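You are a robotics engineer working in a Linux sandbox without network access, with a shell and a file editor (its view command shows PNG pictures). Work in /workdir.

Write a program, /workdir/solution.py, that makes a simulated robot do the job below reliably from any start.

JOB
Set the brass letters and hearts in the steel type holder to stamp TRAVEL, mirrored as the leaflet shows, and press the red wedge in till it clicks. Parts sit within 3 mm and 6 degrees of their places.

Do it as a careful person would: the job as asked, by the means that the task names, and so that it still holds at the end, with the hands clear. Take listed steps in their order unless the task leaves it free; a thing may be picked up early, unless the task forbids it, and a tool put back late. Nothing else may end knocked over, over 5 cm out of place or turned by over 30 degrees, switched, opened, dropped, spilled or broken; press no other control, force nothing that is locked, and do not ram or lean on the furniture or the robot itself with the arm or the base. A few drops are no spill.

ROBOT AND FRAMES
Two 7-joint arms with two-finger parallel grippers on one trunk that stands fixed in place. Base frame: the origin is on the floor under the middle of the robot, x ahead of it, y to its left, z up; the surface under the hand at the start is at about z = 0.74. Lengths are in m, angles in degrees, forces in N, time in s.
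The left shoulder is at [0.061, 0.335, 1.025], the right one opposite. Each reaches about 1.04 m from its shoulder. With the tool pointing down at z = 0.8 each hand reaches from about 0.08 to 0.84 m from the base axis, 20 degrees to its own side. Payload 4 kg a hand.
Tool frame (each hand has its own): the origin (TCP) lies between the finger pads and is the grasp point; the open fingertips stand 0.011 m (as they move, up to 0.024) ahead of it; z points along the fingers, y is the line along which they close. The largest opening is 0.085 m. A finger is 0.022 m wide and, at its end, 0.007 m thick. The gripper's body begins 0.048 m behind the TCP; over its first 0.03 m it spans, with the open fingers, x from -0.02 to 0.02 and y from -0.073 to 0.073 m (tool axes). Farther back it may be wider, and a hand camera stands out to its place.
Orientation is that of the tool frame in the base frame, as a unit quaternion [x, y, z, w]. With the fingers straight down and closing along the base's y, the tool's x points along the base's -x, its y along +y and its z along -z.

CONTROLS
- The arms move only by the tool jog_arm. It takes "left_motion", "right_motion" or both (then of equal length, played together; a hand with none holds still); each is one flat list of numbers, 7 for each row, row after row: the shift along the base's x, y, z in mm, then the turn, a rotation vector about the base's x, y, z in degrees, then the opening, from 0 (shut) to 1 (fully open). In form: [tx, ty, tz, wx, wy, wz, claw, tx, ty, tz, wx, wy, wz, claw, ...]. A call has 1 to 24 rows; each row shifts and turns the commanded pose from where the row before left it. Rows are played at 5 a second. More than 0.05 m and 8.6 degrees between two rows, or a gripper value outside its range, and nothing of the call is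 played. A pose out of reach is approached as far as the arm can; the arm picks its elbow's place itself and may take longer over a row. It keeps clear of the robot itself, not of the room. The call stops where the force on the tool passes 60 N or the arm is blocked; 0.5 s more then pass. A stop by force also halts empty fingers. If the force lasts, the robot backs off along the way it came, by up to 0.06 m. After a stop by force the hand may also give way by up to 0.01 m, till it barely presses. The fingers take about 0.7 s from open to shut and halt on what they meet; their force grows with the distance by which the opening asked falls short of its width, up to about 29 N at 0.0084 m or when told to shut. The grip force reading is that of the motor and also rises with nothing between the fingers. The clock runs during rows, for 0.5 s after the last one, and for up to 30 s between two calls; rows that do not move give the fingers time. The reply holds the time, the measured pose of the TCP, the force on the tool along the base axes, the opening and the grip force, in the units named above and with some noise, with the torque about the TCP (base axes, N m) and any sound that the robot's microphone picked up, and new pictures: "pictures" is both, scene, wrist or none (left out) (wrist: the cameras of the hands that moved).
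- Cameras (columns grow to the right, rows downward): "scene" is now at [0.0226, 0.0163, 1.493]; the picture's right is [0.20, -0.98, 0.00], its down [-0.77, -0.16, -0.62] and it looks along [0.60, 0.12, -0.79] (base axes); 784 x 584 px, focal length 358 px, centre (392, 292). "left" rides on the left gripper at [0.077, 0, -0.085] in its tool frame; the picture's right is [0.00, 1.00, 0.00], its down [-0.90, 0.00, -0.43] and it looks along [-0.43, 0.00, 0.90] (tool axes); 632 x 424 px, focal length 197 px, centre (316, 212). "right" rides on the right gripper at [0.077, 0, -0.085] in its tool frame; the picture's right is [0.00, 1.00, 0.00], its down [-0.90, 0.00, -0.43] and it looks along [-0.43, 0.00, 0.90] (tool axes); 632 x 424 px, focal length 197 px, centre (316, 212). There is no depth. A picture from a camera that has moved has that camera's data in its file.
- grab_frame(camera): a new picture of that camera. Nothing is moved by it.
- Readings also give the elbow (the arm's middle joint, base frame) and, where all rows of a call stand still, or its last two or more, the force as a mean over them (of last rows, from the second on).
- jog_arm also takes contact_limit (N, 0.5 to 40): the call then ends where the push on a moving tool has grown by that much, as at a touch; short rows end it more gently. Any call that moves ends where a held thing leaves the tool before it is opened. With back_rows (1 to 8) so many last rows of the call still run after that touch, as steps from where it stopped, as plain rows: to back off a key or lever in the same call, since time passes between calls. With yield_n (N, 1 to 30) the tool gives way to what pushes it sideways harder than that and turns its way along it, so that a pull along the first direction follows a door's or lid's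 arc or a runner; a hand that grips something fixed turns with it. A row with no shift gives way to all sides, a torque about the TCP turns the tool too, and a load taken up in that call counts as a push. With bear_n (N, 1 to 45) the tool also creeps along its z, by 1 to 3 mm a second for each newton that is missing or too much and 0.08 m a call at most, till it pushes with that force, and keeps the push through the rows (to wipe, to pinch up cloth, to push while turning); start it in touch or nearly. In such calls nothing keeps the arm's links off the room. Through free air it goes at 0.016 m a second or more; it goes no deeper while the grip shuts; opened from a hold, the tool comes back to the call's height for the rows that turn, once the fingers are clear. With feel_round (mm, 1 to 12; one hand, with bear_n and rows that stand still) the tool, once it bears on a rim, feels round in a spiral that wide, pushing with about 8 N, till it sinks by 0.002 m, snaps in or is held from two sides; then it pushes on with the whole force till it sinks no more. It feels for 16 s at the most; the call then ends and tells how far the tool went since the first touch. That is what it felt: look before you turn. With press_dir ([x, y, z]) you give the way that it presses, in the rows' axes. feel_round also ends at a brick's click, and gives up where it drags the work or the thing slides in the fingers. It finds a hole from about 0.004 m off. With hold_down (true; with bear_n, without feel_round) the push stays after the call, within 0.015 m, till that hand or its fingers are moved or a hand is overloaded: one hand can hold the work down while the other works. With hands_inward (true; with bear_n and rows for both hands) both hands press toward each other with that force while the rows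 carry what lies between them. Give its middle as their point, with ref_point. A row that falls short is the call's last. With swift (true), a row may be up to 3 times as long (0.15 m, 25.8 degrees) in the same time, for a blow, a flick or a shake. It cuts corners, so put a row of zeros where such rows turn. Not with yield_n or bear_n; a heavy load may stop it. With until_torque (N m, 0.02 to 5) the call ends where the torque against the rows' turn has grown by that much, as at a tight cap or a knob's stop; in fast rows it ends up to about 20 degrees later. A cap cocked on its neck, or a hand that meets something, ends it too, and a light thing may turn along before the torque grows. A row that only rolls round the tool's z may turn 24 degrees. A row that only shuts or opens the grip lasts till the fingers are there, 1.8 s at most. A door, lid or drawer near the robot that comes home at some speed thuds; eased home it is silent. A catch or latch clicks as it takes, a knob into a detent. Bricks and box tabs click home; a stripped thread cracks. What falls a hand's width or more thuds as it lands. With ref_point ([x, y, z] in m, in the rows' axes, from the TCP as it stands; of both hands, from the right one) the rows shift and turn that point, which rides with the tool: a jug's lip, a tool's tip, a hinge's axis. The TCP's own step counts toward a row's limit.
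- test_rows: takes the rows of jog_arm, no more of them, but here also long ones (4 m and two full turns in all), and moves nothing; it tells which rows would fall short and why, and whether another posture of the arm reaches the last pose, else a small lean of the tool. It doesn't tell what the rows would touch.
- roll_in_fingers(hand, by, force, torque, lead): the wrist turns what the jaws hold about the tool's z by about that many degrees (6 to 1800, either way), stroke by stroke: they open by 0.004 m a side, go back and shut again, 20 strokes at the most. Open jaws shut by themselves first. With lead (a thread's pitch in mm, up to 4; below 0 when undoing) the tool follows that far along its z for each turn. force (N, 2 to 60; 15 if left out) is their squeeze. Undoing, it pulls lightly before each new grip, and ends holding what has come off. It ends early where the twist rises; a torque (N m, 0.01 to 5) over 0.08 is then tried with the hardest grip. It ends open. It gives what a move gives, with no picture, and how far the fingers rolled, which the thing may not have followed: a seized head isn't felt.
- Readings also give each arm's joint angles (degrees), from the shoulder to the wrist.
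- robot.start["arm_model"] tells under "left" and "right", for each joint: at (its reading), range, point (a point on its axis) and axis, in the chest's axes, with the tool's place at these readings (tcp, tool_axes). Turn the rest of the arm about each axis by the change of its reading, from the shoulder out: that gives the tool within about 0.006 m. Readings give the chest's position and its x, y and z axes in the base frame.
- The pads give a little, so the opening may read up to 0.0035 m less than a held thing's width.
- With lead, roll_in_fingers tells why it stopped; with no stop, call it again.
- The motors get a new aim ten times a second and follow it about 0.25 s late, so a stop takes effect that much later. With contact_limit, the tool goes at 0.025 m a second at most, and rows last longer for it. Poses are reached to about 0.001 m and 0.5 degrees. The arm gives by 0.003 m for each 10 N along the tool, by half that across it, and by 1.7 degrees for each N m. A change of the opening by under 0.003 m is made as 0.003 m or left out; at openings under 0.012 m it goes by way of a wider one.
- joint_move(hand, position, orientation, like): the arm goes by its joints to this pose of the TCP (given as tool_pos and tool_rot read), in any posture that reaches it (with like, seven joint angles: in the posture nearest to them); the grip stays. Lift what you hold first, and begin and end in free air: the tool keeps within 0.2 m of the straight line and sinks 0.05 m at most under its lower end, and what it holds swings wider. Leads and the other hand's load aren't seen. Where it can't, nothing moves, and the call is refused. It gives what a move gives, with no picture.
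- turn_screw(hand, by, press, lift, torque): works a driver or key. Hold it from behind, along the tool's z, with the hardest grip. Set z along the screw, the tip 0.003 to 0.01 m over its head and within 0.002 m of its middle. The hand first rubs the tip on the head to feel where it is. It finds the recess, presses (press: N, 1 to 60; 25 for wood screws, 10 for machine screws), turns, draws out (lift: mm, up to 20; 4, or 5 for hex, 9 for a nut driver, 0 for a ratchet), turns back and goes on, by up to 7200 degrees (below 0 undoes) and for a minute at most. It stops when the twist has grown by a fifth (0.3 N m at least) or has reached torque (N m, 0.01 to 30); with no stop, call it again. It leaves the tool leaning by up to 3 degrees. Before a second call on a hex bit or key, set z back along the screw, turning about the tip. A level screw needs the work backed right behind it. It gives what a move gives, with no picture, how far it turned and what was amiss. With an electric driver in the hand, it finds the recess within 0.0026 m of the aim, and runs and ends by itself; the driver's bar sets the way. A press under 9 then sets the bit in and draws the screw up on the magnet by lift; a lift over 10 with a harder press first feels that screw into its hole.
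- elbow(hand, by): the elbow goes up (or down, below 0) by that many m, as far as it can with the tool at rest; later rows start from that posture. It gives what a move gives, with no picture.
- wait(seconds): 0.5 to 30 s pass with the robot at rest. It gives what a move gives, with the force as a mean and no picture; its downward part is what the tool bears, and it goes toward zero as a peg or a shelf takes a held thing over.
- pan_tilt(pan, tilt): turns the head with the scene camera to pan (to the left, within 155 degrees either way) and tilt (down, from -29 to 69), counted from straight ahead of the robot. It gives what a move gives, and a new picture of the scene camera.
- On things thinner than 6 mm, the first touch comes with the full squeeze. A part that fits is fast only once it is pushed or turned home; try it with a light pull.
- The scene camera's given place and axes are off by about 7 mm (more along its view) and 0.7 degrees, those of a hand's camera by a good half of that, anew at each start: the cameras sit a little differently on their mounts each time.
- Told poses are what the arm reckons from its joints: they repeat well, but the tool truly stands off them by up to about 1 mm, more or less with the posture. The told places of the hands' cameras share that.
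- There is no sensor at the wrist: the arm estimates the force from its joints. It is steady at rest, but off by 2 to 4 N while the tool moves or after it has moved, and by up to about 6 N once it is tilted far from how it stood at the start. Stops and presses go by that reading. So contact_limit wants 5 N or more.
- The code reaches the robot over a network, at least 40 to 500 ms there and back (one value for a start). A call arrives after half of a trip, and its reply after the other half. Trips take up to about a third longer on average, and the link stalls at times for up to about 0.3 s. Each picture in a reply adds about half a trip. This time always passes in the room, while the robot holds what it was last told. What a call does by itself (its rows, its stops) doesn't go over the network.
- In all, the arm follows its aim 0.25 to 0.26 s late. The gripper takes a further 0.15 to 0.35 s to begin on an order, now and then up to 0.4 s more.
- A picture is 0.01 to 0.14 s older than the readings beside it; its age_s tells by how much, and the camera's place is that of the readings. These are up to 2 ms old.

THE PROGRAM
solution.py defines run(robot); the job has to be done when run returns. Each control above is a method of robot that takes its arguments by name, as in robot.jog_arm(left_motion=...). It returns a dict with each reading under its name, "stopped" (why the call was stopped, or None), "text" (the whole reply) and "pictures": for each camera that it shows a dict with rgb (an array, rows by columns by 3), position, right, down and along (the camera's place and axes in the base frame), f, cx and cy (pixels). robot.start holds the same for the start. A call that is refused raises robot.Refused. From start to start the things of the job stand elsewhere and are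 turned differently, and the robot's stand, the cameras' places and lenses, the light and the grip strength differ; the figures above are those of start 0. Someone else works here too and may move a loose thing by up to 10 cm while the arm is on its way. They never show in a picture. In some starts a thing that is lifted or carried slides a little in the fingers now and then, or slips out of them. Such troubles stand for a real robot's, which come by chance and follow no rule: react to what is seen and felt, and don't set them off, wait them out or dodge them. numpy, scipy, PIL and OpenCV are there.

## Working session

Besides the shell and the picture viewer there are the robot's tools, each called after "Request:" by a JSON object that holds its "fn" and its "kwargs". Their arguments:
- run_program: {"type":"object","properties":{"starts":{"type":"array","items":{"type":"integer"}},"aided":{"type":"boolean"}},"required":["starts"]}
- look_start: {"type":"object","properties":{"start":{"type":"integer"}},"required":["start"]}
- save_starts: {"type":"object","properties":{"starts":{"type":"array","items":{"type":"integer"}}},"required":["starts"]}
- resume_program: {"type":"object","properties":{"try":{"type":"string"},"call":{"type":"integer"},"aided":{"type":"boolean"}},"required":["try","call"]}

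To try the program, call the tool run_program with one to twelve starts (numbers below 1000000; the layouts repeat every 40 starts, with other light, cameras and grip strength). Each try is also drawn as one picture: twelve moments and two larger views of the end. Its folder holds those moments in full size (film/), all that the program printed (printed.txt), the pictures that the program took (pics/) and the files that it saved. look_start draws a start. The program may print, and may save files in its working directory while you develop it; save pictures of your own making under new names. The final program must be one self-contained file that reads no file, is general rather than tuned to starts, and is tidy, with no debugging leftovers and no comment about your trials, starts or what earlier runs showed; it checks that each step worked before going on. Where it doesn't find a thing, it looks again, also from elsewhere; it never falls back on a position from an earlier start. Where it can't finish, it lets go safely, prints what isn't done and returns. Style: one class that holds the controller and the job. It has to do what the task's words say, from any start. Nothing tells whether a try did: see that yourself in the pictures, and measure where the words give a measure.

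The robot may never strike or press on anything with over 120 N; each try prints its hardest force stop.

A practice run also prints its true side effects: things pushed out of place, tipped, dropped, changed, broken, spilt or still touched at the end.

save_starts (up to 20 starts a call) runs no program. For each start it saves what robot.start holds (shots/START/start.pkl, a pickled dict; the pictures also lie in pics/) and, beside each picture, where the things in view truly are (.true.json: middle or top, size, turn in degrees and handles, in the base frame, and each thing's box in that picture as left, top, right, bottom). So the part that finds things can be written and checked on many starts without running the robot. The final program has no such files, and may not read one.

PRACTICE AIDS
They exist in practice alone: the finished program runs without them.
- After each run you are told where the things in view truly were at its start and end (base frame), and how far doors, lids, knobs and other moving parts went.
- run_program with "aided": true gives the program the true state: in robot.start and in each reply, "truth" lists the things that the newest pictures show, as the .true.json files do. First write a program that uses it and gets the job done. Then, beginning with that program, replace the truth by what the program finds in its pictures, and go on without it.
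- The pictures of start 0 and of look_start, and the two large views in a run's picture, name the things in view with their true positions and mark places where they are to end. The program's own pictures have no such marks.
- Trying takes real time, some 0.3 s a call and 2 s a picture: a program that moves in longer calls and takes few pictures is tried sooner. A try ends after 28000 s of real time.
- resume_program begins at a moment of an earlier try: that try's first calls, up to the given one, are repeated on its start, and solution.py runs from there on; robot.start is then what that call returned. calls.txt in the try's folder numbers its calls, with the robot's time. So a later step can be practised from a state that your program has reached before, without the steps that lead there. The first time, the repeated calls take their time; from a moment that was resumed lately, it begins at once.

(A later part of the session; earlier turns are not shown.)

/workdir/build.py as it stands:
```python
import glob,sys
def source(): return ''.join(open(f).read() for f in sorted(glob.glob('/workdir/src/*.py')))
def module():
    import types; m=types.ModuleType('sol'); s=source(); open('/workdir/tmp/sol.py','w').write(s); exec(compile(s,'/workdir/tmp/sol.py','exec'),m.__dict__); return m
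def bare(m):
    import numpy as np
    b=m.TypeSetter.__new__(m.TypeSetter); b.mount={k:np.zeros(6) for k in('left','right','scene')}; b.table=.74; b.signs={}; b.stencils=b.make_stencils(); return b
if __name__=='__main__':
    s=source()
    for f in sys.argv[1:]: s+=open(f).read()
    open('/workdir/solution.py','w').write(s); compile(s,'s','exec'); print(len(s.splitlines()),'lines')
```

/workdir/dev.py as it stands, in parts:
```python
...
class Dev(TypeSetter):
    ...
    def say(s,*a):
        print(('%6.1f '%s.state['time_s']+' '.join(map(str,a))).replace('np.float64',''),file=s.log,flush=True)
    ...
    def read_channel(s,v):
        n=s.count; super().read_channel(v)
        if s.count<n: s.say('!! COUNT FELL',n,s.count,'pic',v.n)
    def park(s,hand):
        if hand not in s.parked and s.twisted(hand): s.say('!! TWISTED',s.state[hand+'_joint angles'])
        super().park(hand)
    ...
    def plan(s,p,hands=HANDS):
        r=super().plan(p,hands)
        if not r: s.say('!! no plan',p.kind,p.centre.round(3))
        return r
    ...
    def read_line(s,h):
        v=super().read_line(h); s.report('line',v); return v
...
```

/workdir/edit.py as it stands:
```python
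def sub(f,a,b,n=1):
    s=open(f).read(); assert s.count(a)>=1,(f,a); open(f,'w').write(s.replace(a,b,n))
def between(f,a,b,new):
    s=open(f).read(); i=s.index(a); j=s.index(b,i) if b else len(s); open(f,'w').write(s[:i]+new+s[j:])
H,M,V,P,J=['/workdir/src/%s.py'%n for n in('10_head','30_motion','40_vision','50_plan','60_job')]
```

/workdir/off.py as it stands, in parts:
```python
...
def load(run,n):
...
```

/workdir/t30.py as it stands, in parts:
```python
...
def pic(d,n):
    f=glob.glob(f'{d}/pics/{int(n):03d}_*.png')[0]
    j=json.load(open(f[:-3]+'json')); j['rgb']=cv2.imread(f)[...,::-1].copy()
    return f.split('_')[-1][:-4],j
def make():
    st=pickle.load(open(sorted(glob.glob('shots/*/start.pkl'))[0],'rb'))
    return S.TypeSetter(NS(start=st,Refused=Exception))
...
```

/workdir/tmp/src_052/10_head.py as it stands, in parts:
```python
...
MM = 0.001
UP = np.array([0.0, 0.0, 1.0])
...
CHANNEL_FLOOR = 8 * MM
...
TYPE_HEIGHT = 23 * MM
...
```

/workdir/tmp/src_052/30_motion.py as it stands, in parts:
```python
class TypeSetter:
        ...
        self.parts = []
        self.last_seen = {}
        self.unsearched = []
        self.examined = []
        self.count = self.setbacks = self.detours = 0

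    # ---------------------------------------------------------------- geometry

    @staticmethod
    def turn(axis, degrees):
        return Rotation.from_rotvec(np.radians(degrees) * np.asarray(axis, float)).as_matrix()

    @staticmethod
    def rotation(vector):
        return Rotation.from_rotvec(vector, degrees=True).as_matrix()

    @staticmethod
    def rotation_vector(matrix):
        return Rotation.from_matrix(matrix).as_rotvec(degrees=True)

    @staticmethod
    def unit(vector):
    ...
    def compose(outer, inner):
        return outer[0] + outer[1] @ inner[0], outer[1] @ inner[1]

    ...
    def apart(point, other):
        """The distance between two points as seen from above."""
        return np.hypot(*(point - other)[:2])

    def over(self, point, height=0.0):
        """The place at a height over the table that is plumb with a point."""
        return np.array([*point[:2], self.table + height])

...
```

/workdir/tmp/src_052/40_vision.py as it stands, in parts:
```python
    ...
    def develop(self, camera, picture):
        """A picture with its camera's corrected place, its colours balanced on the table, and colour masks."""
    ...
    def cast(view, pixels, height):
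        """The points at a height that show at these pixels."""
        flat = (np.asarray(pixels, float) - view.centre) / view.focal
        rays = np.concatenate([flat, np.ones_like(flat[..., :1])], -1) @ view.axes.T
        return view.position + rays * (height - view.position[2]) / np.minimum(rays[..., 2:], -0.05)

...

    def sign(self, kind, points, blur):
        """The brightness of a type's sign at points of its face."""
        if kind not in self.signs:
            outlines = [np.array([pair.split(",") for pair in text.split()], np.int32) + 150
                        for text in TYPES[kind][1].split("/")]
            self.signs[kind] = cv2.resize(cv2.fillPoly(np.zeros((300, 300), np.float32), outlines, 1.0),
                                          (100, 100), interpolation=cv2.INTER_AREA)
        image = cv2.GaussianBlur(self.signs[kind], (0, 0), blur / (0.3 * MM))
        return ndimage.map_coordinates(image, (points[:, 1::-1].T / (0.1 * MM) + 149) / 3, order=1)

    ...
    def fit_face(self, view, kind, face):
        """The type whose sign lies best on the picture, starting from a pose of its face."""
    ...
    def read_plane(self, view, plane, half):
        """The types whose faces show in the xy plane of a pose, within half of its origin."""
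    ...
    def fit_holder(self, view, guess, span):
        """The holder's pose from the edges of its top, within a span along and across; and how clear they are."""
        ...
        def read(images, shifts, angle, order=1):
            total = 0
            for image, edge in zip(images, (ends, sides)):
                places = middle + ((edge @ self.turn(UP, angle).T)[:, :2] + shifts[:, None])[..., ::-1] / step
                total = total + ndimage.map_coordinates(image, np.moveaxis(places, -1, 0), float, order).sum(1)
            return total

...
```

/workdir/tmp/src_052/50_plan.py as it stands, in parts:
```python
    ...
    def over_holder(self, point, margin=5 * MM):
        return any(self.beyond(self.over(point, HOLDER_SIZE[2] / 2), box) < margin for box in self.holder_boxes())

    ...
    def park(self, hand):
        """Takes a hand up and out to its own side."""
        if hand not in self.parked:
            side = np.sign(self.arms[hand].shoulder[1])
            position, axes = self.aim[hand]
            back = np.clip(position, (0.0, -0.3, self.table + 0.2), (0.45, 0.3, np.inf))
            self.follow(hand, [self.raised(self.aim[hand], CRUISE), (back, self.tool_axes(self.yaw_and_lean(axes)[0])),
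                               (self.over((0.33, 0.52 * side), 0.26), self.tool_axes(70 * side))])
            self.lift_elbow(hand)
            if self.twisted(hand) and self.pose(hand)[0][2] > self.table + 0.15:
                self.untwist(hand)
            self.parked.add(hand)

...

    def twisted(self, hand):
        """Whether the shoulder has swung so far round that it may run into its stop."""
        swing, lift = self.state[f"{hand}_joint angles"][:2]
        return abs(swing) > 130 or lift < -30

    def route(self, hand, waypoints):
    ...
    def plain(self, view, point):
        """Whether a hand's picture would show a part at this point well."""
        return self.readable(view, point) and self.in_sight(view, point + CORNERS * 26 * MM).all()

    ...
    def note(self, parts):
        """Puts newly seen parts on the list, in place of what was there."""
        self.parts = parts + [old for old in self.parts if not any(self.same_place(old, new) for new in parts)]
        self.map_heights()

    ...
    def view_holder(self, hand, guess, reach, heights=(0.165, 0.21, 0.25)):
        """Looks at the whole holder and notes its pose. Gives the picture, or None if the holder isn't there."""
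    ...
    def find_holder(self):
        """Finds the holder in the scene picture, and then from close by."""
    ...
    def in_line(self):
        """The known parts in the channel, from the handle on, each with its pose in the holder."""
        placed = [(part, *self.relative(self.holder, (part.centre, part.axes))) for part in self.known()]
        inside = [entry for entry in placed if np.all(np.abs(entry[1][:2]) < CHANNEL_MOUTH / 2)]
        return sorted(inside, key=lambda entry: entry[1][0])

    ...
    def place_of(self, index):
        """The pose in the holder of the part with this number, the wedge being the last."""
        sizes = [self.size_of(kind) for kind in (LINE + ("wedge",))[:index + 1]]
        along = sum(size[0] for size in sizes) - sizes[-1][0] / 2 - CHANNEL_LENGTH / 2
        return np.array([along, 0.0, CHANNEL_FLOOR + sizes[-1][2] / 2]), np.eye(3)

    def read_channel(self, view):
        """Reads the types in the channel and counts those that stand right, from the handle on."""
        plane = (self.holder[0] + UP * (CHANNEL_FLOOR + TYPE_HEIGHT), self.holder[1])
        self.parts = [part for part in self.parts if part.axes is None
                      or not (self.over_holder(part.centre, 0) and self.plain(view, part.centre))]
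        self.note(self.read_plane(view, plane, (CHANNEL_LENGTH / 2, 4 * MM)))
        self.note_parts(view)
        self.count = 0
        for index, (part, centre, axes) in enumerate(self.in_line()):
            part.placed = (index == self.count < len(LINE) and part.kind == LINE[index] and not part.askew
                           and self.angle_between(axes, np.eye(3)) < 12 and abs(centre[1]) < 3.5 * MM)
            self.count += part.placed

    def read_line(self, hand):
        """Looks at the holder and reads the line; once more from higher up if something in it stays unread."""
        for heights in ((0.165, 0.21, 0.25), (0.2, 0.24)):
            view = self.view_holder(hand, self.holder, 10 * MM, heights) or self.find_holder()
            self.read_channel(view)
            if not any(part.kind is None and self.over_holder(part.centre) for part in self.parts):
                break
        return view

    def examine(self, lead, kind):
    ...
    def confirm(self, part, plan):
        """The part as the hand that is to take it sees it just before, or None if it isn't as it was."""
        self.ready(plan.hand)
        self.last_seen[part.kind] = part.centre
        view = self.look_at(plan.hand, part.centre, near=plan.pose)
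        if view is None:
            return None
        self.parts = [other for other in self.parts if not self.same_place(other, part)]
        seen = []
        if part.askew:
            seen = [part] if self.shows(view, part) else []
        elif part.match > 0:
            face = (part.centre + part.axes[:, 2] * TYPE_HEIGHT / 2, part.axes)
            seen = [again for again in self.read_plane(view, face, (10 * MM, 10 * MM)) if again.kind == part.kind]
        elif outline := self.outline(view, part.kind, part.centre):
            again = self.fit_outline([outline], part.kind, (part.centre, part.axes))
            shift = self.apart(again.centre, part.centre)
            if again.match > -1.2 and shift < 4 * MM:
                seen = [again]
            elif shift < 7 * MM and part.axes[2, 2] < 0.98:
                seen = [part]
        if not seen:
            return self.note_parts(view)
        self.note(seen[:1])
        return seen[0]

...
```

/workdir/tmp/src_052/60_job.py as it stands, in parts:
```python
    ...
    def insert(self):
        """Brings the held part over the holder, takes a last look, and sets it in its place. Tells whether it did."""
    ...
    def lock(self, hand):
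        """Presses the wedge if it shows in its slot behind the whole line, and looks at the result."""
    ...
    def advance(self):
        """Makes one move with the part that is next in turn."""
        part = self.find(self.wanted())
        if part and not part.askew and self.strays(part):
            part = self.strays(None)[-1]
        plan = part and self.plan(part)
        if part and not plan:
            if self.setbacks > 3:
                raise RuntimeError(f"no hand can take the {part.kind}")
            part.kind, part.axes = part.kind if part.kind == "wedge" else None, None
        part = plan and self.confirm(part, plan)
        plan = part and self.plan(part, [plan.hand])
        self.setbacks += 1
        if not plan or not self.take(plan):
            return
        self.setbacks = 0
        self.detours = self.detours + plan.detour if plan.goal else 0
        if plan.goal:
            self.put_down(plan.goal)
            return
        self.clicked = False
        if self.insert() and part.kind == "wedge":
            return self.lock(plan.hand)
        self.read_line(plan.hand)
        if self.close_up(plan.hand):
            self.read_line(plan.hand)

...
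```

View /workdir/runs/053_start427/film.png

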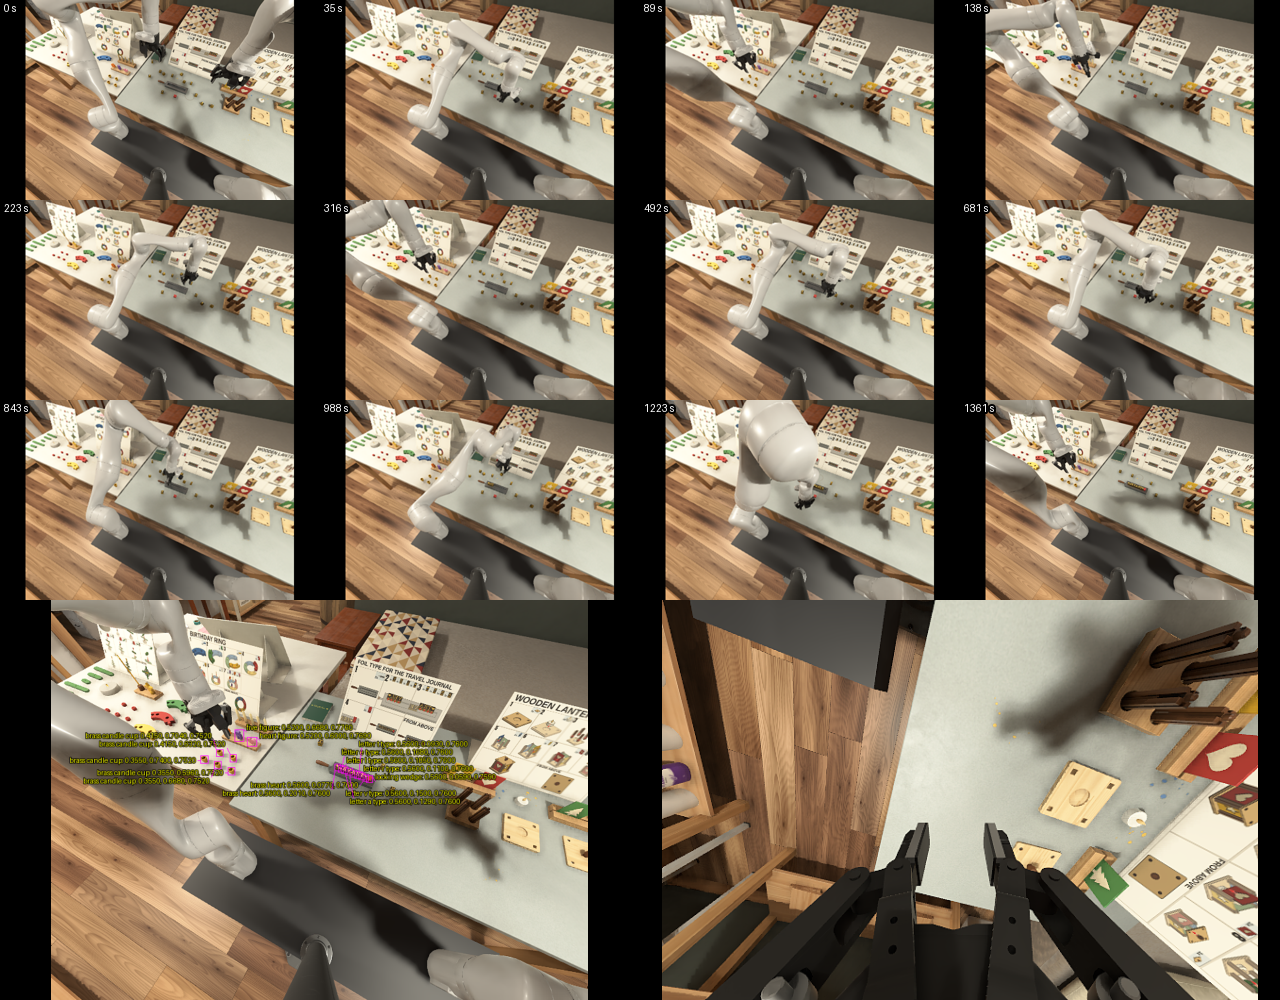

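```bash
cd /workdir && cat dev.py | head -70; python - <<'E'
import pickle,glob,numpy as np
for f in sorted(glob.glob('/workdir/shots/*/start.pkl'),key=lambda f:int(f.split('/')[-2])):
    s=pickle.load(open(f,'rb')); n=int(f.split('/')[-2])
    l,r=np.round(s['left_joint angles']).astype(int),np.round(s['right_joint angles']).astype(int)
    if abs(l[0])>45 or abs(r[0])>45 or n%40==27 or l[1]<5 or r[1]<5: print(n,l,np.round(s['left_tool_pos'],2),r,np.round(s['right_tool_pos'],2))
print(s['arm_model']['left']['range'])
E
```

```text
import pickle,time,traceback,inspect,resource
class Dev(TypeSetter):
    def __init__(s,robot):
        s.log=open('log.txt','w'); s.vf=open('views.seq','wb'); s.views=[]; s.truth=[]; s.t0=time.process_time()
        super().__init__(robot)
    def advance(s):
        try: super().advance()
        except Exception: s.say('!! EXC',traceback.format_exc()); raise
    def say(s,*a):
        print(('%6.1f '%s.state['time_s']+' '.join(map(str,a))).replace('np.float64',''),file=s.log,flush=True)
    def snapshot(s,camera):
        r=s.robot.grab_frame(camera=camera); s.truth=r.get('truth',[])
        v=s.develop(camera,r['pictures'][camera]); v.n=len(s.views)
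        s.views.append(None); pickle.dump(dict(camera=camera,pic=r['pictures'][camera],truth=s.truth,mount=s.mount[camera].copy(),pose=None if camera=='scene' else s.pose(camera),held=s.held and (s.held.part.kind,s.held.seat),holder=s.holder,count=s.count,parts=[(p.kind,p.centre,p.axes) for p in s.parts],heights=None if s.heights is None else s.heights.astype(np.float16)),s.vf); s.vf.flush()
        if len(s.views)>260: raise RuntimeError('dev limit')
        s.say('  pic',v.n,camera,[f.function for f in inspect.stack()[1:6] if f.function not in('look','run','advance')])
        return v
    def play(s,hand,poses,gap=None,rest=0,**o):
        poses=list(poses); ok=super().play(hand,poses,gap,rest,**o)
        t=s.state['text']; heard=t[t.index('heard'):][:40].split('\n')[0] if 'heard' in t else ''
        if (not ok and 'contact_limit' not in o) or heard or (s.state['stopped'] and 'contact_limit' not in o): s.say('  !! play',hand,ok,s.state['stopped'],heard,poses and np.round((s.pose(hand)[0]-poses[-1][0])/MM,1),s.state[hand+'_joint angles'],s.state[hand+'_finger_gap'])
        return ok
    def true(s,kind,c):
        T=[t for t in s.truth if {'heart':'brass heart','wedge':'locking wedge','holder':'steel type holder'}.get(kind,'letter %s type'%kind.lower())==t['name']]
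        return min(T,key=lambda t:np.linalg.norm(c-t['centre'])) if T else None
    def err(s,p):
        t=s.true(p.kind,p.centre)
        return '' if not t else ('err',*np.round((p.centre-t['centre'])/MM).astype(int).tolist(),round(s.wrap(s.heading(p.axes[:,0])-t['yaw'])),'tilt',t['tilt'])
    def solve_mount(s,hand,sights):
        r=super().solve_mount(hand,sights); s.say('mount',hand,r,sum(len(v.read) for v in sights),s.mount[hand].round(2)); return r
    def feel_table(s,hand):
        super().feel_table(hand); s.say('table',s.table,round(s.pose(hand)[0][2]-.03-SHUT_REACH,4))
    def close_up(s,hand):
        r=super().close_up(hand)
        if r: s.say('!! CLOSED UP')
        return r
    def fit_holder(s,view,guess,reach):
        p,q=super().fit_holder(view,guess,reach); t=s.true('holder',p[0]); d=s.relative(guess,p)
        s.say('  holder q %.3f'%q,'moved',(d[0][:2]/MM).round(1),round(s.heading(d[1][:,0]),1),t and ('err',(((p[0]-.0385*p[1][:,0]-t['centre'])@p[1])[:2]/MM).round(1).tolist(),round(s.wrap(s.heading(p[1][:,0])-t['yaw']),1)) or ''); return p,q
    def fit_part(s,O,kind,c):
        r=super().fit_part(O,kind,c); O and s.say('  type',kind,len(O),c.round(3),r and (r.axes[:,2].round(2),r.axes[2].round(2),round(r.match,2),s.err(r))); return r
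    def carve(s,O,kind,c):
        r=super().carve(O,kind,c); s.say('!! carve',kind,len(O),c.round(3),r and ((r.size/MM).round(),round(r.centre[2]-r.size[2]/2,3),round(s.heading(r.axes[:,0])),s.err(r))); return r
    def read_channel(s,v):
        n=s.count; super().read_channel(v)
        if s.count<n: s.say('!! COUNT FELL',n,s.count,'pic',v.n)
    def park(s,hand):
        if hand not in s.parked and s.twisted(hand): s.say('!! TWISTED',s.state[hand+'_joint angles'])
        super().park(hand)
    def let_go(s,g):
        if s.dropped(): s.say('!! LOST',g.part.kind,s.pose(g.hand)[0].round(3))
        super().let_go(g)
    def set_aside(s):
        s.say('!! ASIDE'); super().set_aside()
    def take(s,g):
        s.report('plan',g); r=super().take(g)
        if not r: s.say('!! TAKE FAILED',s.state['stopped'],s.state[g.hand+'_finger_gap'])
        return r
    def confirm(s,p,g):
        r=super().confirm(p,g)
        if not r: s.say('!! no confirm')
        return r
    def plan(s,p,hands=HANDS):
        r=super().plan(p,hands)
        if not r: s.say('!! no plan',p.kind,p.centre.round(3))
        return r
    def lift_elbow(s,h):
        a=s.state[h+'_joint angles']; r=super().lift_elbow(h)
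6 [ -55    5   -5   94    0   81 -129] [0.28 0.6  1.08] [ 20  22 -19  75   7  84 142] [ 0.45 -0.08  1.07]
8 [  49   13   60   91  -12   82 -168] [0.44 0.32 1.08] [  8  35 -33  71  19  79 140] [ 0.53 -0.1   1.  ]
18 [  47   25   75   87  -24   87 -152] [0.47 0.34 1.07] [ 20  23 -20  75   8  83 141] [ 0.45 -0.08  1.07]
22 [ -5  30 -41  77  20  80 145] [0.52 0.17 1.02] [122 -36  82  93  36  92 140] [ 0.43 -0.33  1.08]
27 [  36   28   68   82  -26   86 -149] [0.5  0.37 1.06] [  2  35 -40  74  22  78 140] [ 0.53 -0.13  1.  ]
34 [-51  34 -88  92  34  87 142] [0.44 0.32 1.06] [ 34  16 -11  85   3  79 135] [ 0.37 -0.05  1.06]
[[-175.0, 175.0], [-126.0, 126.0], [-175.0, 175.0], [2.0, 145.0], [-175.0, 175.0], [-117.0, 117.0], [-175.0, 175.0]]
```

```bash
cd /workdir && cat > solution.py <<'E'
import numpy as np
def run(robot):
    s=robot.start
    def show(tag,s): print(tag,s['left_joint angles'],s['left_tool_pos'],s['left_tool_rot'],s['left_elbow'],s.get('stopped'))
    show('start',s)
    print(s['right_joint angles'],s['right_tool_pos'])
    for like in ([0,20,0,85,0,80,0],[0,20,0,85,0,80,140],[0,20,0,85,0,80,-140],None):
        try:
            kw={} if like is None else dict(like=like)
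            s=robot.joint_move(hand='left',position=s['left_tool_pos'],orientation=s['left_tool_rot'],**kw)
            show(like,s); print(s['text'][:300])
        except robot.Refused as e: print(like,'REFUSED',e)
E
sed -n 70,120p dev.py
```

```text
        a=s.state[h+'_joint angles']; r=super().lift_elbow(h)
        if r: s.say('!! ELBOW',h,np.round(a).astype(int).tolist(),np.round(s.state[h+'_joint angles']).astype(int).tolist())
        return r
    def untwist(s,h):
        a=s.state[h+'_joint angles']; super().untwist(h); s.say('!! UNTWIST',a,s.state[h+'_joint angles'])
    def read_line(s,h):
        v=super().read_line(h); s.report('line',v); return v
    def shift(s,hand,by,step=15*MM,**o):
        r=super().shift(hand,by,step,**o); f=inspect.currentframe().f_back
        if f.f_code.co_name=='lower_in' and step in(3*MM,MM): s.report('down' if step>MM else 'slid',f.f_locals['position'])
        if 'bear_n' in o: s.report('press',f.f_locals['position'])
        return r
    def report(s,what,v):
        h=s.held and s.held.hand
        if what=='plan':
            if not v: return s.say('!! no plan/confirm')
            y,l=s.yaw_and_lean(v.pose[1]); s.say('PLAN',v.part.kind,v.hand,'goal' if v.goal else 'insert',v.part.centre.round(3),'cost %.1f yaw %.0f lean %.0f open %.0f'%(v.cost,y,np.linalg.norm(l),v.opening/MM),'match %.2f'%v.part.match,s.err(v.part),np.round(s.state[v.hand+'_joint angles'][:3]))
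        elif what=='seat': s.say('  seat',None if v is None else (((v[0]-s.held.seat[0])/MM).round(1),s.rotation_vector(v[1]@s.held.seat[1].T).round(1)))
        elif what in('down','slid'): s.say('  '+what,((s.pose(h)[0]-v)@s.holder[1]/MM).round(1),s.force(h),s.state['stopped'] and 'STOP')
        elif what=='press':
            h=[k for k in HANDS if k not in s.parked][0]; s.say('  press',((s.pose(h)[0]-v)@s.holder[1]/MM).round(1),s.force(h),s.clicked,(s.pose(h)[1][:,2]@s.holder[1])[:2].round(2))
        elif what=='line': s.say('LINE',s.count,' '.join('%s(%.1f,%.1f,%.0f)'%(p.kind,(c[0]-s.place_of(min(i,8))[0][0])/MM,c[1]/MM,s.heading(a[:,0])) for i,(p,c,a) in enumerate(s.in_line())))
def run(robot):
    d=Dev(robot)
    try: d.run()
    except Exception: print(traceback.format_exc()[-900:]); d.say(traceback.format_exc())
    print('pics',len(d.views),'cpu',round(time.process_time()-d.t0),'MB',resource.getrusage(0).ru_maxrss>>10)
```

Request:
{"fn": "resume_program", "kwargs": {"try": "053_start427", "call": 15}}

```text
start 427: the program ran to its end; ended at 72 s after 4 calls; force stops 0; side effects: none; picture: runs/054_start427/film.png
truly, at the start (base frame, m): brass heart middle [0.574, 0.39, 0.752], turned -160.0 degrees; letter l type middle [0.751, 0.456, 0.752], turned 117.0 degrees; letter e type middle [0.645, 0.09, 0.752], turned 170.0 degrees; letter v type middle [0.718, 0.14, 0.752], turned -24.0 degrees; letter a type middle [0.465, 0.214, 0.752], turned 103.0 degrees; letter r type middle [0.652, 0.287, 0.752], turned -126.0 degrees; letter t type middle [0.51, -0.175, 0.752], turned 174.0 degrees; brass heart middle [0.499, -0.104, 0.752], turned -26.0 degrees; locking wedge middle [0.475, 0.108, 0.748], turned -175.0 degrees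; corner post middle [0.55, -0.28, 0.798], turned -90.0 degrees; letter k type middle [0.555, -0.04, 0.752], turned -88.0 degrees; corner post middle [0.61, -0.28, 0.798], turned -90.0 degrees; steel type holder middle [0.56, 0.168, 0.749], turned -90.0 degrees; corner post middle [0.55, -0.34, 0.798], turned -90.0 degrees; letter y type middle [0.667, 0.33, 0.752], turned -86.0 degrees; letter p type middle [0.667, 0.21, 0.752], turned -88.0 degrees
truly, at the end (base frame, m): brass heart middle [0.574, 0.39, 0.752], turned -160.0 degrees; letter l type middle [0.751, 0.456, 0.752], turned 117.0 degrees; letter e type middle [0.645, 0.09, 0.752], turned 170.0 degrees; letter v type middle [0.718, 0.14, 0.752], turned -24.0 degrees; letter a type middle [0.465, 0.214, 0.752], turned 103.0 degrees; letter r type middle [0.652, 0.287, 0.752], turned -126.0 degrees; letter t type middle [0.51, -0.175, 0.752], turned 174.0 degrees; brass heart middle [0.499, -0.104, 0.752], turned -26.0 degrees; locking wedge middle [0.475, 0.108, 0.748], turned -175.0 degrees; brass candle cup middle [0.355, 0.596, 0.752], turned 180.0 degrees; brass candle cup middle [0.415, 0.632, 0.752], turned 180.0 degrees; brass candle cup middle [0.355, 0.668, 0.752], turned 180.0 degrees; heart figure middle [0.52, 0.6, 0.769], turned -90.0 degrees; brass candle cup middle [0.415, 0.704, 0.752], turned 180.0 degrees; five figure middle [0.52, 0.668, 0.776], turned -90.0 degrees; brass candle cup middle [0.355, 0.74, 0.752], turned 180.0 degrees
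start [83.6, -11.2, 112.3, 110.6, 11.2, 65.4, 134.4] [0.3307, 0.5185, 1.0] [-0.574, 0.819, -0.001, 0.001] [0.0659, 0.407, 1.439] None
[-37.2, 6.5, -2.4, 108.6, 0.4, 65.1, 144.8] [0.3312, -0.5193, 1.0001]
[0, 20, 0, 85, 0, 80, 0] [84.3, -47.9, 72.3, 110.3, 44.8, 88.7, 89.1] [0.3309, 0.5189, 0.9997] [-0.573, 0.82, -0.001, -0.001] [0.0391, 0.6382, 1.311] None
time_s: 34.7
left_tool_pos: [0.3309, 0.5189, 0.9997]
left_tool_rot: [-0.573, 0.82, -0.001, -0.001]
left_contact_force: [-1.0, 0.7, -0.9]
left_wrist_torque: [-0.03, -0.44, 0.1]
left_finger_gap: 0.0
left_grasp_force: 23.2
left_joint angles: [84.3, -47.9, 72.3, 110.3, 44.8, 88.7, 89.1]
left_elbow: [0.0
[0, 20, 0, 85, 0, 80, 140] [-19.9, 6.0, 16.7, 109.4, -1.7, 64.9, 147.2] [0.3312, 0.5186, 1.0] [-0.574, 0.819, 0.001, 0.0] [0.101, 0.351, 1.4431] None
time_s: 40.3
left_tool_pos: [0.3312, 0.5186, 1.0]
left_tool_rot: [-0.574, 0.819, 0.001, 0.0]
left_contact_force: [-1.4, 1.1, 0.5]
left_wrist_torque: [-0.23, -0.34, 0.29]
left_finger_gap: 0.0
left_grasp_force: 22.8
left_joint angles: [-19.9, 6.0, 16.7, 109.4, -1.7, 64.9, 147.2]
left_elbow: [0.101, 0.
[0, 20, 0, 85, 0, 80, -140] [32.3, 30.4, 99.0, 110.6, -30.9, 76.8, -173.8] [0.331, 0.5183, 0.9995] [-0.571, 0.821, -0.001, -0.001] [0.2512, 0.2241, 1.3851] None
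time_s: 57.4
left_tool_pos: [0.331, 0.5183, 0.9995]
left_tool_rot: [-0.571, 0.821, -0.001, -0.001]
left_contact_force: [-2.1, -0.4, -0.1]
left_wrist_torque: [0.08, -0.73, 0.17]
left_finger_gap: 0.0
left_grasp_force: 22.9
left_joint angles: [32.3, 30.4, 99.0, 110.6, -30.9, 76.8, -173.8]
left_elbow: [
None [84.6, -48.2, 71.9, 110.4, 45.1, 89.1, 88.5] [0.3311, 0.5188, 0.9996] [-0.572, 0.82, -0.001, -0.001] [0.0409, 0.6391, 1.3101] None
time_s: 71.5
left_tool_pos: [0.3311, 0.5188, 0.9996]
left_tool_rot: [-0.572, 0.82, -0.001, -0.001]
left_contact_force: [-1.0, 0.4, -0.3]
left_wrist_torque: [-0.26, -0.27, 0.19]
left_finger_gap: 0.0
left_grasp_force: 22.4
left_joint angles: [84.6, -48.2, 71.9, 110.4, 45.1, 89.1, 88.5]
left_elbow: [0.
```

```bash
cd /workdir && python build.py && cat > t31.py <<'E'
import sys,glob,numpy as np,solution as S
from t30 import pic,make
T=make()
for d in sorted(glob.glob('runs/04[0-5]_start*')+glob.glob('runs/05[23]_start*')):
    fs=sorted(p for p in glob.glob(d+'/pics/*.png') if 'scene' not in p)
    if len(fs)<20: continue
    n=fs[-1].split('/')[-1].split('_')[0]
    cam,p=pic(d,n); v=T.develop(cam,p)
    g=T.cast(v,(316,105),.758)
    pose,cl=T.fit_holder(v,(T.over(g),T.turn(S.UP,-90)),(0.1,.03))
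    F=T.read_plane(v,(pose[0]+S.UP*.031,pose[1]),(.078,.004))
    m=[]
    for i,k in enumerate(S.LINE):
        c,a=T.compose(pose,T.place_of(i))
        near=[f for f in F if T.apart(f.centre,c)<.008]
        m.append(near[0].match if near else -T.fit_face(v,k,(c+S.UP*.0115,a)).match)
    if min(m)<.93: print(d[5:],len(F),np.round(m,2))
E
python t31.py; grep -h "PLAN" runs/04[6-9]*/log.txt runs/05*/log.txt runs/03*/log.txt | grep -o "\[[^][]*\]$" | tr -d '[]' | awk '{a=$1<0?-$1:$1; c=$3<0?-$3:$3; n++; if(a>130)x++; if(c>130&&a<=130)y++; if(c>90)z++} END{print n,x,y,z}'
```

```text
1620 lines
040_start303 8 [0.97 0.92 0.97 0.97 0.98 0.98 0.98 0.99]
040_start305 6 [-0.97 -0.   -0.   -0.   -0.    0.93  0.93  0.96]
041_start314 8 [0.96 0.9  0.93 0.94 0.95 0.95 0.95 0.98]
041_start315 8 [0.98 0.91 0.94 0.95 0.95 0.97 0.96 0.99]
042_start321 8 [0.97 0.93 0.95 0.96 0.96 0.96 0.94 0.99]
043_start325 8 [-0.97  0.93  0.94  0.97  0.97  0.96  0.96  0.98]
043_start330 0 [-0.   -0.   -0.   -0.   -0.   -0.   -0.   -0.95]
044_start332 8 [0.96 0.92 0.96 0.96 0.96 0.97 0.96 0.99]
044_start334 5 [ 0.9  -0.   -0.    0.   -0.    0.92  0.93  0.98]
045_start338 7 [-0.77 -0.   -0.    0.97 -0.    0.95  0.94  0.97]
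045_start340 8 [0.97 0.92 0.94 0.95 0.96 0.96 0.96 0.98]
052_start401 8 [0.97 0.92 0.94 0.98 0.97 0.97 0.96 0.97]
052_start405 8 [-0.6  -0.   -0.    0.95  0.95  0.94  0.93  0.97]
053_start409 6 [ 0.97  0.93 -0.    0.96 -0.    0.92 -0.   -0.63]
053_start438 6 [ 0.97  0.88 -0.    0.95 -0.   -0.   -0.   -0.56]
053_start456 8 [0.97 0.89 0.93 0.95 0.98 0.98 0.97 0.99]
595   
```

```bash
cd /workdir && python - <<'E'
from edit import *
sub(P,'''            if self.twisted(hand) and self.pose(hand)[0][2] > self.table + 0.15:
''','''            if self.twisted(hand, 65) and self.pose(hand)[0][2] > self.table + 0.15:
''')
sub(P,'''    def twisted(self, hand):
        """Whether the shoulder has swung so far round that it may run into its stop."""
        swing, lift = self.state[f"{hand}_joint angles"][:2]
        return abs(swing) > 130 or lift < -30
''','''    def twisted(self, hand, most=130):
        """Whether the shoulder or the upper arm has turned so far round that it may run into its stop."""
        swing, lift, roll = self.state[f"{hand}_joint angles"][:3]
        return max(abs(swing), abs(roll)) > most or lift < -30
''')
sub(P,'''        plane = (self.holder[0] + UP * (CHANNEL_FLOOR + TYPE_HEIGHT), self.holder[1])
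        self.parts = [part for part in self.parts if part.axes is None
                      or not (self.over_holder(part.centre, 0) and self.plain(view, part.centre))]
''','''        plane = (self.holder[0] + UP * (CHANNEL_FLOOR + TYPE_HEIGHT), self.holder[1])
        again = [self.fit_face(view, part.kind, self.face_of(part)) for part, _, _ in self.in_line() if part.match > 0]
        self.parts = [part for part in self.parts if part.axes is None
                      or not (self.over_holder(part.centre, 0) and self.plain(view, part.centre))]
        self.note([part for part in again if part.match > 0.78])  # a sign that was read before may now show less well
''')
sub(P,'''    def read_line(self, hand):
        """Looks at the holder and reads the line; once more from higher up if something in it stays unread."""
        for heights in ((0.165, 0.21, 0.25), (0.2, 0.24)):
            view = self.view_holder(hand, self.holder, 10 * MM, heights) or self.find_holder()
            self.read_channel(view)
            if not any(part.kind is None and self.over_holder(part.centre) for part in self.parts):
                break
        return view
''','''    def read_line(self, hand, added=0):
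        """Looks at the holder and reads the line; once more from higher up if something is unread or missing."""
        expected = self.count + added
        for heights in ((0.165, 0.21, 0.25), (0.2, 0.24)):
            view = self.view_holder(hand, self.holder, 10 * MM, heights) or self.find_holder()
            self.read_channel(view)
            unread = any(part.kind is None and self.over_holder(part.centre) for part in self.parts)
            if self.count >= expected and not unread:
                break
        return view
''')
sub(P,'''            face = (part.centre + part.axes[:, 2] * TYPE_HEIGHT / 2, part.axes)
            seen = [again for again in self.read_plane(view, face, (10 * MM, 10 * MM)) if again.kind == part.kind]
''','''            nearby = self.read_plane(view, self.face_of(part), (10 * MM, 10 * MM))
            seen = [again for again in nearby if again.kind == part.kind]
''')
sub(V,'''    def sign(self, kind, points, blur):
''','''    @staticmethod
    def face_of(part):
        return part.centre + part.axes[:, 2] * TYPE_HEIGHT / 2, part.axes

    def sign(self, kind, points, blur):
''')
sub(J,'''        if self.insert() and part.kind == "wedge":
            return self.lock(plan.hand)
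        self.read_line(plan.hand)
''','''        inserted = self.insert()
        if inserted and part.kind == "wedge":
            return self.lock(plan.hand)
        self.read_line(plan.hand, added=int(inserted))
''')
s=open('dev.py').read()
s=s.replace('''    def read_line(s,h):
        v=super().read_line(h);''','''    def read_line(s,h,added=0):
        v=super().read_line(h,added);''').replace('''        super().park(hand)
''','''        p=hand in s.parked; super().park(hand)
        if not p: s.say('  parked',hand,np.round(s.state[hand+'_joint angles']).astype(int).tolist())
''')
open('dev.py','w').write(s)
E
grep -n "read_line\|twisted" dev*.py; python build.py dev.py && python -m py_compile solution.py
```

```text
dev.py:50:        if hand not in s.parked and s.twisted(hand): s.say('!! TWISTED',s.state[hand+'_joint angles'])
dev.py:76:    def read_line(s,h,added=0):
dev.py:77:        v=super().read_line(h,added); s.report('line',v); return v
1726 lines
```

Request:
{"fn": "run_program", "kwargs": {"starts": [427,456,418,434,422,408], "aided": true}}

```text
start 427: the program ran to its end; ended at 764 s after 387 calls; force stops 0; side effects: none; picture: runs/055_start427/film.png
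truly, at the start (base frame, m): brass heart middle [0.574, 0.39, 0.752], turned -160.0 degrees; letter l type middle [0.751, 0.456, 0.752], turned 117.0 degrees; letter e type middle [0.645, 0.09, 0.752], turned 170.0 degrees; letter v type middle [0.718, 0.14, 0.752], turned -24.0 degrees; letter a type middle [0.465, 0.214, 0.752], turned 103.0 degrees; letter r type middle [0.652, 0.287, 0.752], turned -126.0 degrees; letter t type middle [0.51, -0.175, 0.752], turned 174.0 degrees; brass heart middle [0.499, -0.104, 0.752], turned -26.0 degrees; locking wedge middle [0.475, 0.108, 0.748], turned -175.0 degrees; corner post middle [0.55, -0.28, 0.798], turned -90.0 degrees; letter k type middle [0.555, -0.04, 0.752], turned -88.0 degrees; corner post middle [0.61, -0.28, 0.798], turned -90.0 degrees; steel type holder middle [0.56, 0.168, 0.749], turned -90.0 degrees; corner post middle [0.55, -0.34, 0.798], turned -90.0 degrees; letter y type middle [0.667, 0.33, 0.752], turned -86.0 degrees; letter p type middle [0.667, 0.21, 0.752], turned -88.0 degrees
truly, at the end (base frame, m): brass heart middle [0.56, 0.077, 0.76], turned -90.0 degrees; letter l type middle [0.56, 0.185, 0.76], turned -90.0 degrees; letter e type middle [0.56, 0.168, 0.76], turned -90.0 degrees; letter v type middle [0.56, 0.15, 0.76], turned -90.0 degrees; letter a type middle [0.56, 0.129, 0.76], turned -90.0 degrees; letter r type middle [0.56, 0.11, 0.76], turned -90.0 degrees; letter t type middle [0.56, 0.093, 0.76], turned -90.0 degrees; brass heart middle [0.56, 0.201, 0.76], turned -90.0 degrees; locking wedge middle [0.56, 0.059, 0.759], turned 90.0 degrees; brass candle cup middle [0.355, 0.596, 0.752], turned 180.0 degrees; brass candle cup middle [0.415, 0.632, 0.752],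 turned 180.0 degrees; brass candle cup middle [0.355, 0.668, 0.752], turned 180.0 degrees; heart figure middle [0.52, 0.6, 0.769], turned -90.0 degrees; brass candle cup middle [0.415, 0.704, 0.752], turned 180.0 degrees; five figure middle [0.52, 0.668, 0.776], turned -90.0 degrees; brass candle cup middle [0.355, 0.74, 0.752], turned 180.0 degrees
The heart is not in the fingers and has to be picked up again.
The T is not in the fingers and has to be picked up again.
TRAVEL is set, and the wedge has clicked.
pics 75 cpu 50 MB 236

start 456: the program ran to its end; ended at 731 s after 382 calls; force stops 0; side effects: none; picture: runs/055_start456/film.png
truly, at the start (base frame, m): brass heart middle [0.627, 0.225, 0.752], turned 99.0 degrees; letter l type middle [0.747, 0.252, 0.752], turned 130.0 degrees; letter e type middle [0.422, -0.125, 0.752], turned 64.0 degrees; letter v type middle [0.655, 0.121, 0.752], turned 171.0 degrees; letter a type middle [0.425, -0.03, 0.752], turned -35.0 degrees; letter r type middle [0.662, 0.007, 0.752], turned 139.0 degrees; letter t type middle [0.486, -0.175, 0.752], turned 35.0 degrees; brass heart middle [0.718, -0.319, 0.752], turned -4.0 degrees; locking wedge middle [0.613, -0.173, 0.748], turned -175.0 degrees; corner post middle [0.55, -0.43, 0.798], turned -90.0 degrees; letter y type middle [0.667, 0.18, 0.752], turned -86.0 degrees; letter k type middle [0.555, -0.19, 0.752], turned -88.0 degrees; corner post middle [0.61, -0.43, 0.798], turned -90.0 degrees; corner post middle [0.55, -0.49, 0.798], turned -90.0 degrees; heart figure middle [0.52, 0.45, 0.769], turned -90.0 degrees; letter p type middle [0.667, 0.06, 0.752], turned -88.0 degrees
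truly, at the end (base frame, m): brass heart middle [0.56, 0.051, 0.76], turned -90.0 degrees; letter l type middle [0.56, 0.035, 0.76], turned -90.0 degrees; letter e type middle [0.56, 0.018, 0.76], turned -90.0 degrees; letter v type middle [0.56, 0.0, 0.76], turned -90.0 degrees; letter a type middle [0.56, -0.021, 0.76], turned -90.0 degrees; letter r type middle [0.56, -0.04, 0.76], turned -90.0 degrees; letter t type middle [0.56, -0.057, 0.76], turned -89.0 degrees; brass heart middle [0.56, -0.073, 0.76], turned -89.0 degrees; locking wedge middle [0.56, -0.091, 0.759], turned 90.0 degrees; brass candle cup middle [0.355, 0.518, 0.752], turned 180.0 degrees; brass candle cup middle [0.355, 0.59, 0.752], turned 180.0 degrees; brass candle cup middle [0.355, 0.446, 0.752], turned 180.0 degrees; brass candle cup middle [0.415, 0.554, 0.752], turned 180.0 degrees; brass candle cup middle [0.415, 0.482, 0.752], turned 180.0 degrees; five figure middle [0.52, 0.518, 0.776], turned -90.0 degrees; corner post middle [0.55, -0.49, 0.798], turned -90.0 degrees
TRAVEL is set, and the wedge has clicked.
pics 65 cpu 56 MB 236

start 418: the program ran to its end; ended at 566 s after 304 calls; force stops 0; side effects: none; picture: runs/055_start418/film.png
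truly, at the start (base frame, m): brass heart middle [0.78, 0.299, 0.752], turned 39.0 degrees; letter l type middle [0.671, 0.308, 0.752], turned 59.0 degrees; letter e type middle [0.486, -0.001, 0.752], turned 70.0 degrees; letter v type middle [0.605, 0.362, 0.752], turned 15.0 degrees; letter a type middle [0.738, 0.281, 0.752], turned -68.0 degrees; letter r type middle [0.745, 0.057, 0.752], turned -31.0 degrees; letter t type middle [0.611, -0.147, 0.752], turned 19.0 degrees; brass heart middle [0.553, 0.006, 0.752], turned -4.0 degrees; locking wedge middle [0.695, 0.37, 0.748], turned 40.0 degrees; letter k type middle [0.655, -0.14, 0.752], turned -88.0 degrees; heart figure middle [0.62, 0.5, 0.769], turned -90.0 degrees; steel type holder middle [0.66, 0.068, 0.749], turned -90.0 degrees; brass candle cup middle [0.455, 0.496, 0.752], turned -180.0 degrees; letter f type middle [0.755, -0.07, 0.752], turned -93.0 degrees; birthday candle middle [0.725, 0.49, 0.785], turned 180.0 degrees; brass candle cup middle [0.515, 0.532, 0.752], turned -180.0 degrees
truly, at the end (base frame, m): brass heart middle [0.66, -0.023, 0.76], turned -90.0 degrees; letter l type middle [0.66, 0.085, 0.76], turned -90.0 degrees; letter e type middle [0.66, 0.069, 0.76], turned -90.0 degrees; letter v type middle [0.66, 0.05, 0.76], turned -90.0 degrees; letter a type middle [0.66, 0.03, 0.76], turned -90.0 degrees; letter r type middle [0.66, 0.011, 0.76], turned -90.0 degrees; letter t type middle [0.66, -0.007, 0.76], turned -90.0 degrees; brass heart middle [0.66, 0.101, 0.76], turned -90.0 degrees; locking wedge middle [0.66, -0.04, 0.759], turned -90.0 degrees; brass candle cup middle [0.455, 0.496, 0.752], turned -180.0 degrees; brass candle cup middle [0.455, 0.568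, 0.752], turned -180.0 degrees; brass candle cup middle [0.455, 0.64, 0.752], turned -180.0 degrees; brass candle cup middle [0.515, 0.532, 0.752], turned -180.0 degrees; brass candle cup middle [0.515, 0.604, 0.752], turned -180.0 degrees; heart figure middle [0.62, 0.5, 0.769], turned -90.0 degrees; five figure middle [0.62, 0.568, 0.776], turned -90.0 degrees
TRAVEL is set, and the wedge has clicked.
pics 55 cpu 34 MB 235

start 434: the program ran to its end; ended at 564 s after 292 calls; force stops 0; side effects: none; picture: runs/055_start434/film.png
truly, at the start (base frame, m): brass heart middle [0.562, 0.441, 0.752], turned -33.0 degrees; letter l type middle [0.728, 0.249, 0.752], turned 124.0 degrees; letter e type middle [0.62, 0.132, 0.752], turned -8.0 degrees; letter v type middle [0.641, 0.284, 0.752], turned 107.0 degrees; letter a type middle [0.501, 0.146, 0.752], turned -114.0 degrees; letter r type middle [0.646, 0.452, 0.752], turned 1.0 degrees; letter t type middle [0.621, 0.194, 0.752], turned -174.0 degrees; brass heart middle [0.355, 0.009, 0.752], turned 44.0 degrees; locking wedge middle [0.443, -0.037, 0.748], turned -141.0 degrees; birthday candle middle [0.625, 0.59, 0.785], turned 180.0 degrees; heart figure middle [0.52, 0.6, 0.769], turned -90.0 degrees; letter k type middle [0.555, -0.04, 0.752], turned -88.0 degrees; birthday candle middle [0.625, 0.629, 0.785], turned 180.0 degrees; birthday candle middle [0.625, 0.668, 0.785], turned 180.0 degrees; five figure middle [0.52, 0.668, 0.776], turned -90.0 degrees; figure block middle [0.52, 0.668, 0.748], turned -90.0 degrees
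truly, at the end (base frame, m): brass heart middle [0.561, 0.077, 0.76], turned -89.0 degrees; letter l type middle [0.56, 0.185, 0.76], turned -90.0 degrees; letter e type middle [0.56, 0.168, 0.76], turned -90.0 degrees; letter v type middle [0.56, 0.149, 0.76], turned -90.0 degrees; letter a type middle [0.56, 0.129, 0.76], turned -90.0 degrees; letter r type middle [0.561, 0.11, 0.76], turned -90.0 degrees; letter t type middle [0.561, 0.093, 0.76], turned -90.0 degrees; brass heart middle [0.56, 0.201, 0.76], turned -90.0 degrees; locking wedge middle [0.56, 0.059, 0.759], turned 90.0 degrees; brass candle cup middle [0.355, 0.596, 0.752], turned 180.0 degrees; brass candle cup middle [0.415, 0.632, 0.752], turned 180.0 degrees; brass candle cup middle [0.355, 0.668, 0.752], turned 180.0 degrees; heart figure middle [0.52, 0.6, 0.769], turned -90.0 degrees; brass candle cup middle [0.415, 0.704, 0.752], turned 180.0 degrees; five figure middle [0.52, 0.668, 0.776], turned -90.0 degrees; brass candle cup middle [0.355, 0.74, 0.752], turned 180.0 degrees
TRAVEL is set, and the wedge has clicked.
pics 52 cpu 34 MB 232

start 422: the program ran to its end; ended at 628 s after 322 calls; force stops 0; side effects: none; picture: runs/055_start422/film.png
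truly, at the start (base frame, m): brass heart middle [0.535, -0.11, 0.752], turned -132.0 degrees; letter l type middle [0.677, -0.08, 0.752], turned 123.0 degrees; letter e type middle [0.739, -0.063, 0.752], turned 16.0 degrees; letter v type middle [0.773, 0.151, 0.752], turned -86.0 degrees; letter a type middle [0.726, -0.165, 0.752], turned 125.0 degrees; letter r type middle [0.457, 0.123, 0.752], turned -109.0 degrees; letter t type middle [0.752, -0.293, 0.752], turned 94.0 degrees; brass heart middle [0.761, -0.244, 0.752], turned 44.0 degrees; locking wedge middle [0.511, 0.072, 0.748], turned 47.0 degrees; letter k type middle [0.605, -0.19, 0.752], turned -88.0 degrees; corner post middle [0.6, -0.43, 0.798], turned -90.0 degrees; letter y type middle [0.717, 0.18, 0.752], turned -86.0 degrees; corner post middle [0.66, -0.43, 0.798], turned -90.0 degrees; steel type holder middle [0.61, 0.018, 0.749], turned -90.0 degrees; corner post middle [0.6, -0.49, 0.798], turned -90.0 degrees; letter p type middle [0.717, 0.06, 0.752], turned -88.0 degrees
truly, at the end (base frame, m): brass heart middle [0.61, 0.051, 0.76], turned -90.0 degrees; letter l type middle [0.61, 0.035, 0.76], turned -90.0 degrees; letter e type middle [0.61, 0.018, 0.76], turned -90.0 degrees; letter v type middle [0.61, 0.0, 0.76], turned -90.0 degrees; letter a type middle [0.61, -0.02, 0.76], turned -90.0 degrees; letter r type middle [0.61, -0.04, 0.76], turned -90.0 degrees; letter t type middle [0.61, -0.057, 0.76], turned -90.0 degrees; brass heart middle [0.61, -0.073, 0.76], turned -90.0 degrees; locking wedge middle [0.61, -0.09, 0.759], turned -90.0 degrees; brass candle cup middle [0.405, 0.518, 0.752], turned -180.0 degrees; brass candle cup middle [0.405, 0.59, 0.752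], turned -180.0 degrees; brass candle cup middle [0.405, 0.446, 0.752], turned -180.0 degrees; brass candle cup middle [0.465, 0.554, 0.752], turned -180.0 degrees; brass candle cup middle [0.465, 0.482, 0.752], turned -180.0 degrees; five figure middle [0.57, 0.518, 0.776], turned -90.0 degrees; flower figure middle [0.57, 0.586, 0.773], turned -90.0 degrees
TRAVEL is set, and the wedge has clicked.
pics 62 cpu 42 MB 241

start 408: the program ran to its end; ended at 584 s after 304 calls; force stops 0; side effects: none; picture: runs/055_start408/film.png
truly, at the start (base frame, m): brass heart middle [0.396, 0.244, 0.752], turned -4.0 degrees; letter l type middle [0.655, -0.049, 0.752], turned -116.0 degrees; letter e type middle [0.404, 0.03, 0.752], turned 166.0 degrees; letter v type middle [0.637, 0.391, 0.752], turned 27.0 degrees; letter a type middle [0.438, -0.039, 0.752], turned 94.0 degrees; letter r type middle [0.509, 0.479, 0.752], turned -126.0 degrees; letter t type middle [0.694, -0.143, 0.752], turned 67.0 degrees; brass heart middle [0.563, -0.09, 0.752], turned 28.0 degrees; locking wedge middle [0.492, 0.247, 0.748], turned 127.0 degrees; corner post middle [0.55, -0.28, 0.798], turned -90.0 degrees; letter k type middle [0.555, -0.04, 0.752], turned -88.0 degrees; corner post middle [0.61, -0.28, 0.798], turned -90.0 degrees; corner post middle [0.55, -0.34, 0.798], turned -90.0 degrees; corner post middle [0.61, -0.34, 0.798], turned -90.0 degrees; post holder middle [0.58, -0.31, 0.75], turned -90.0 degrees; star panel middle [0.725, -0.258, 0.789], turned -90.0 degrees
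truly, at the end (base frame, m): brass heart middle [0.56, 0.201, 0.76], turned -90.0 degrees; letter l type middle [0.56, 0.185, 0.76], turned -90.0 degrees; letter e type middle [0.56, 0.168, 0.76], turned -90.0 degrees; letter v type middle [0.56, 0.15, 0.76], turned -90.0 degrees; letter a type middle [0.56, 0.129, 0.76], turned -90.0 degrees; letter r type middle [0.56, 0.11, 0.76], turned -90.0 degrees; letter t type middle [0.56, 0.093, 0.76], turned -90.0 degrees; brass heart middle [0.56, 0.077, 0.76], turned -90.0 degrees; locking wedge middle [0.56, 0.06, 0.759], turned 90.0 degrees; brass candle cup middle [0.355, 0.596, 0.752], turned 180.0 degrees; brass candle cup middle [0.415, 0.632, 0.752], turned 180.0 degrees; brass candle cup middle [0.355, 0.668, 0.752], turned 180.0 degrees; heart figure middle [0.52, 0.6, 0.769], turned -90.0 degrees; brass candle cup middle [0.415, 0.704, 0.752], turned 180.0 degrees; five figure middle [0.52, 0.668, 0.776], turned -90.0 degrees; brass candle cup middle [0.355, 0.74, 0.752], turned 180.0 degrees
TRAVEL is set, and the wedge has clicked.
pics 57 cpu 35 MB 237
```

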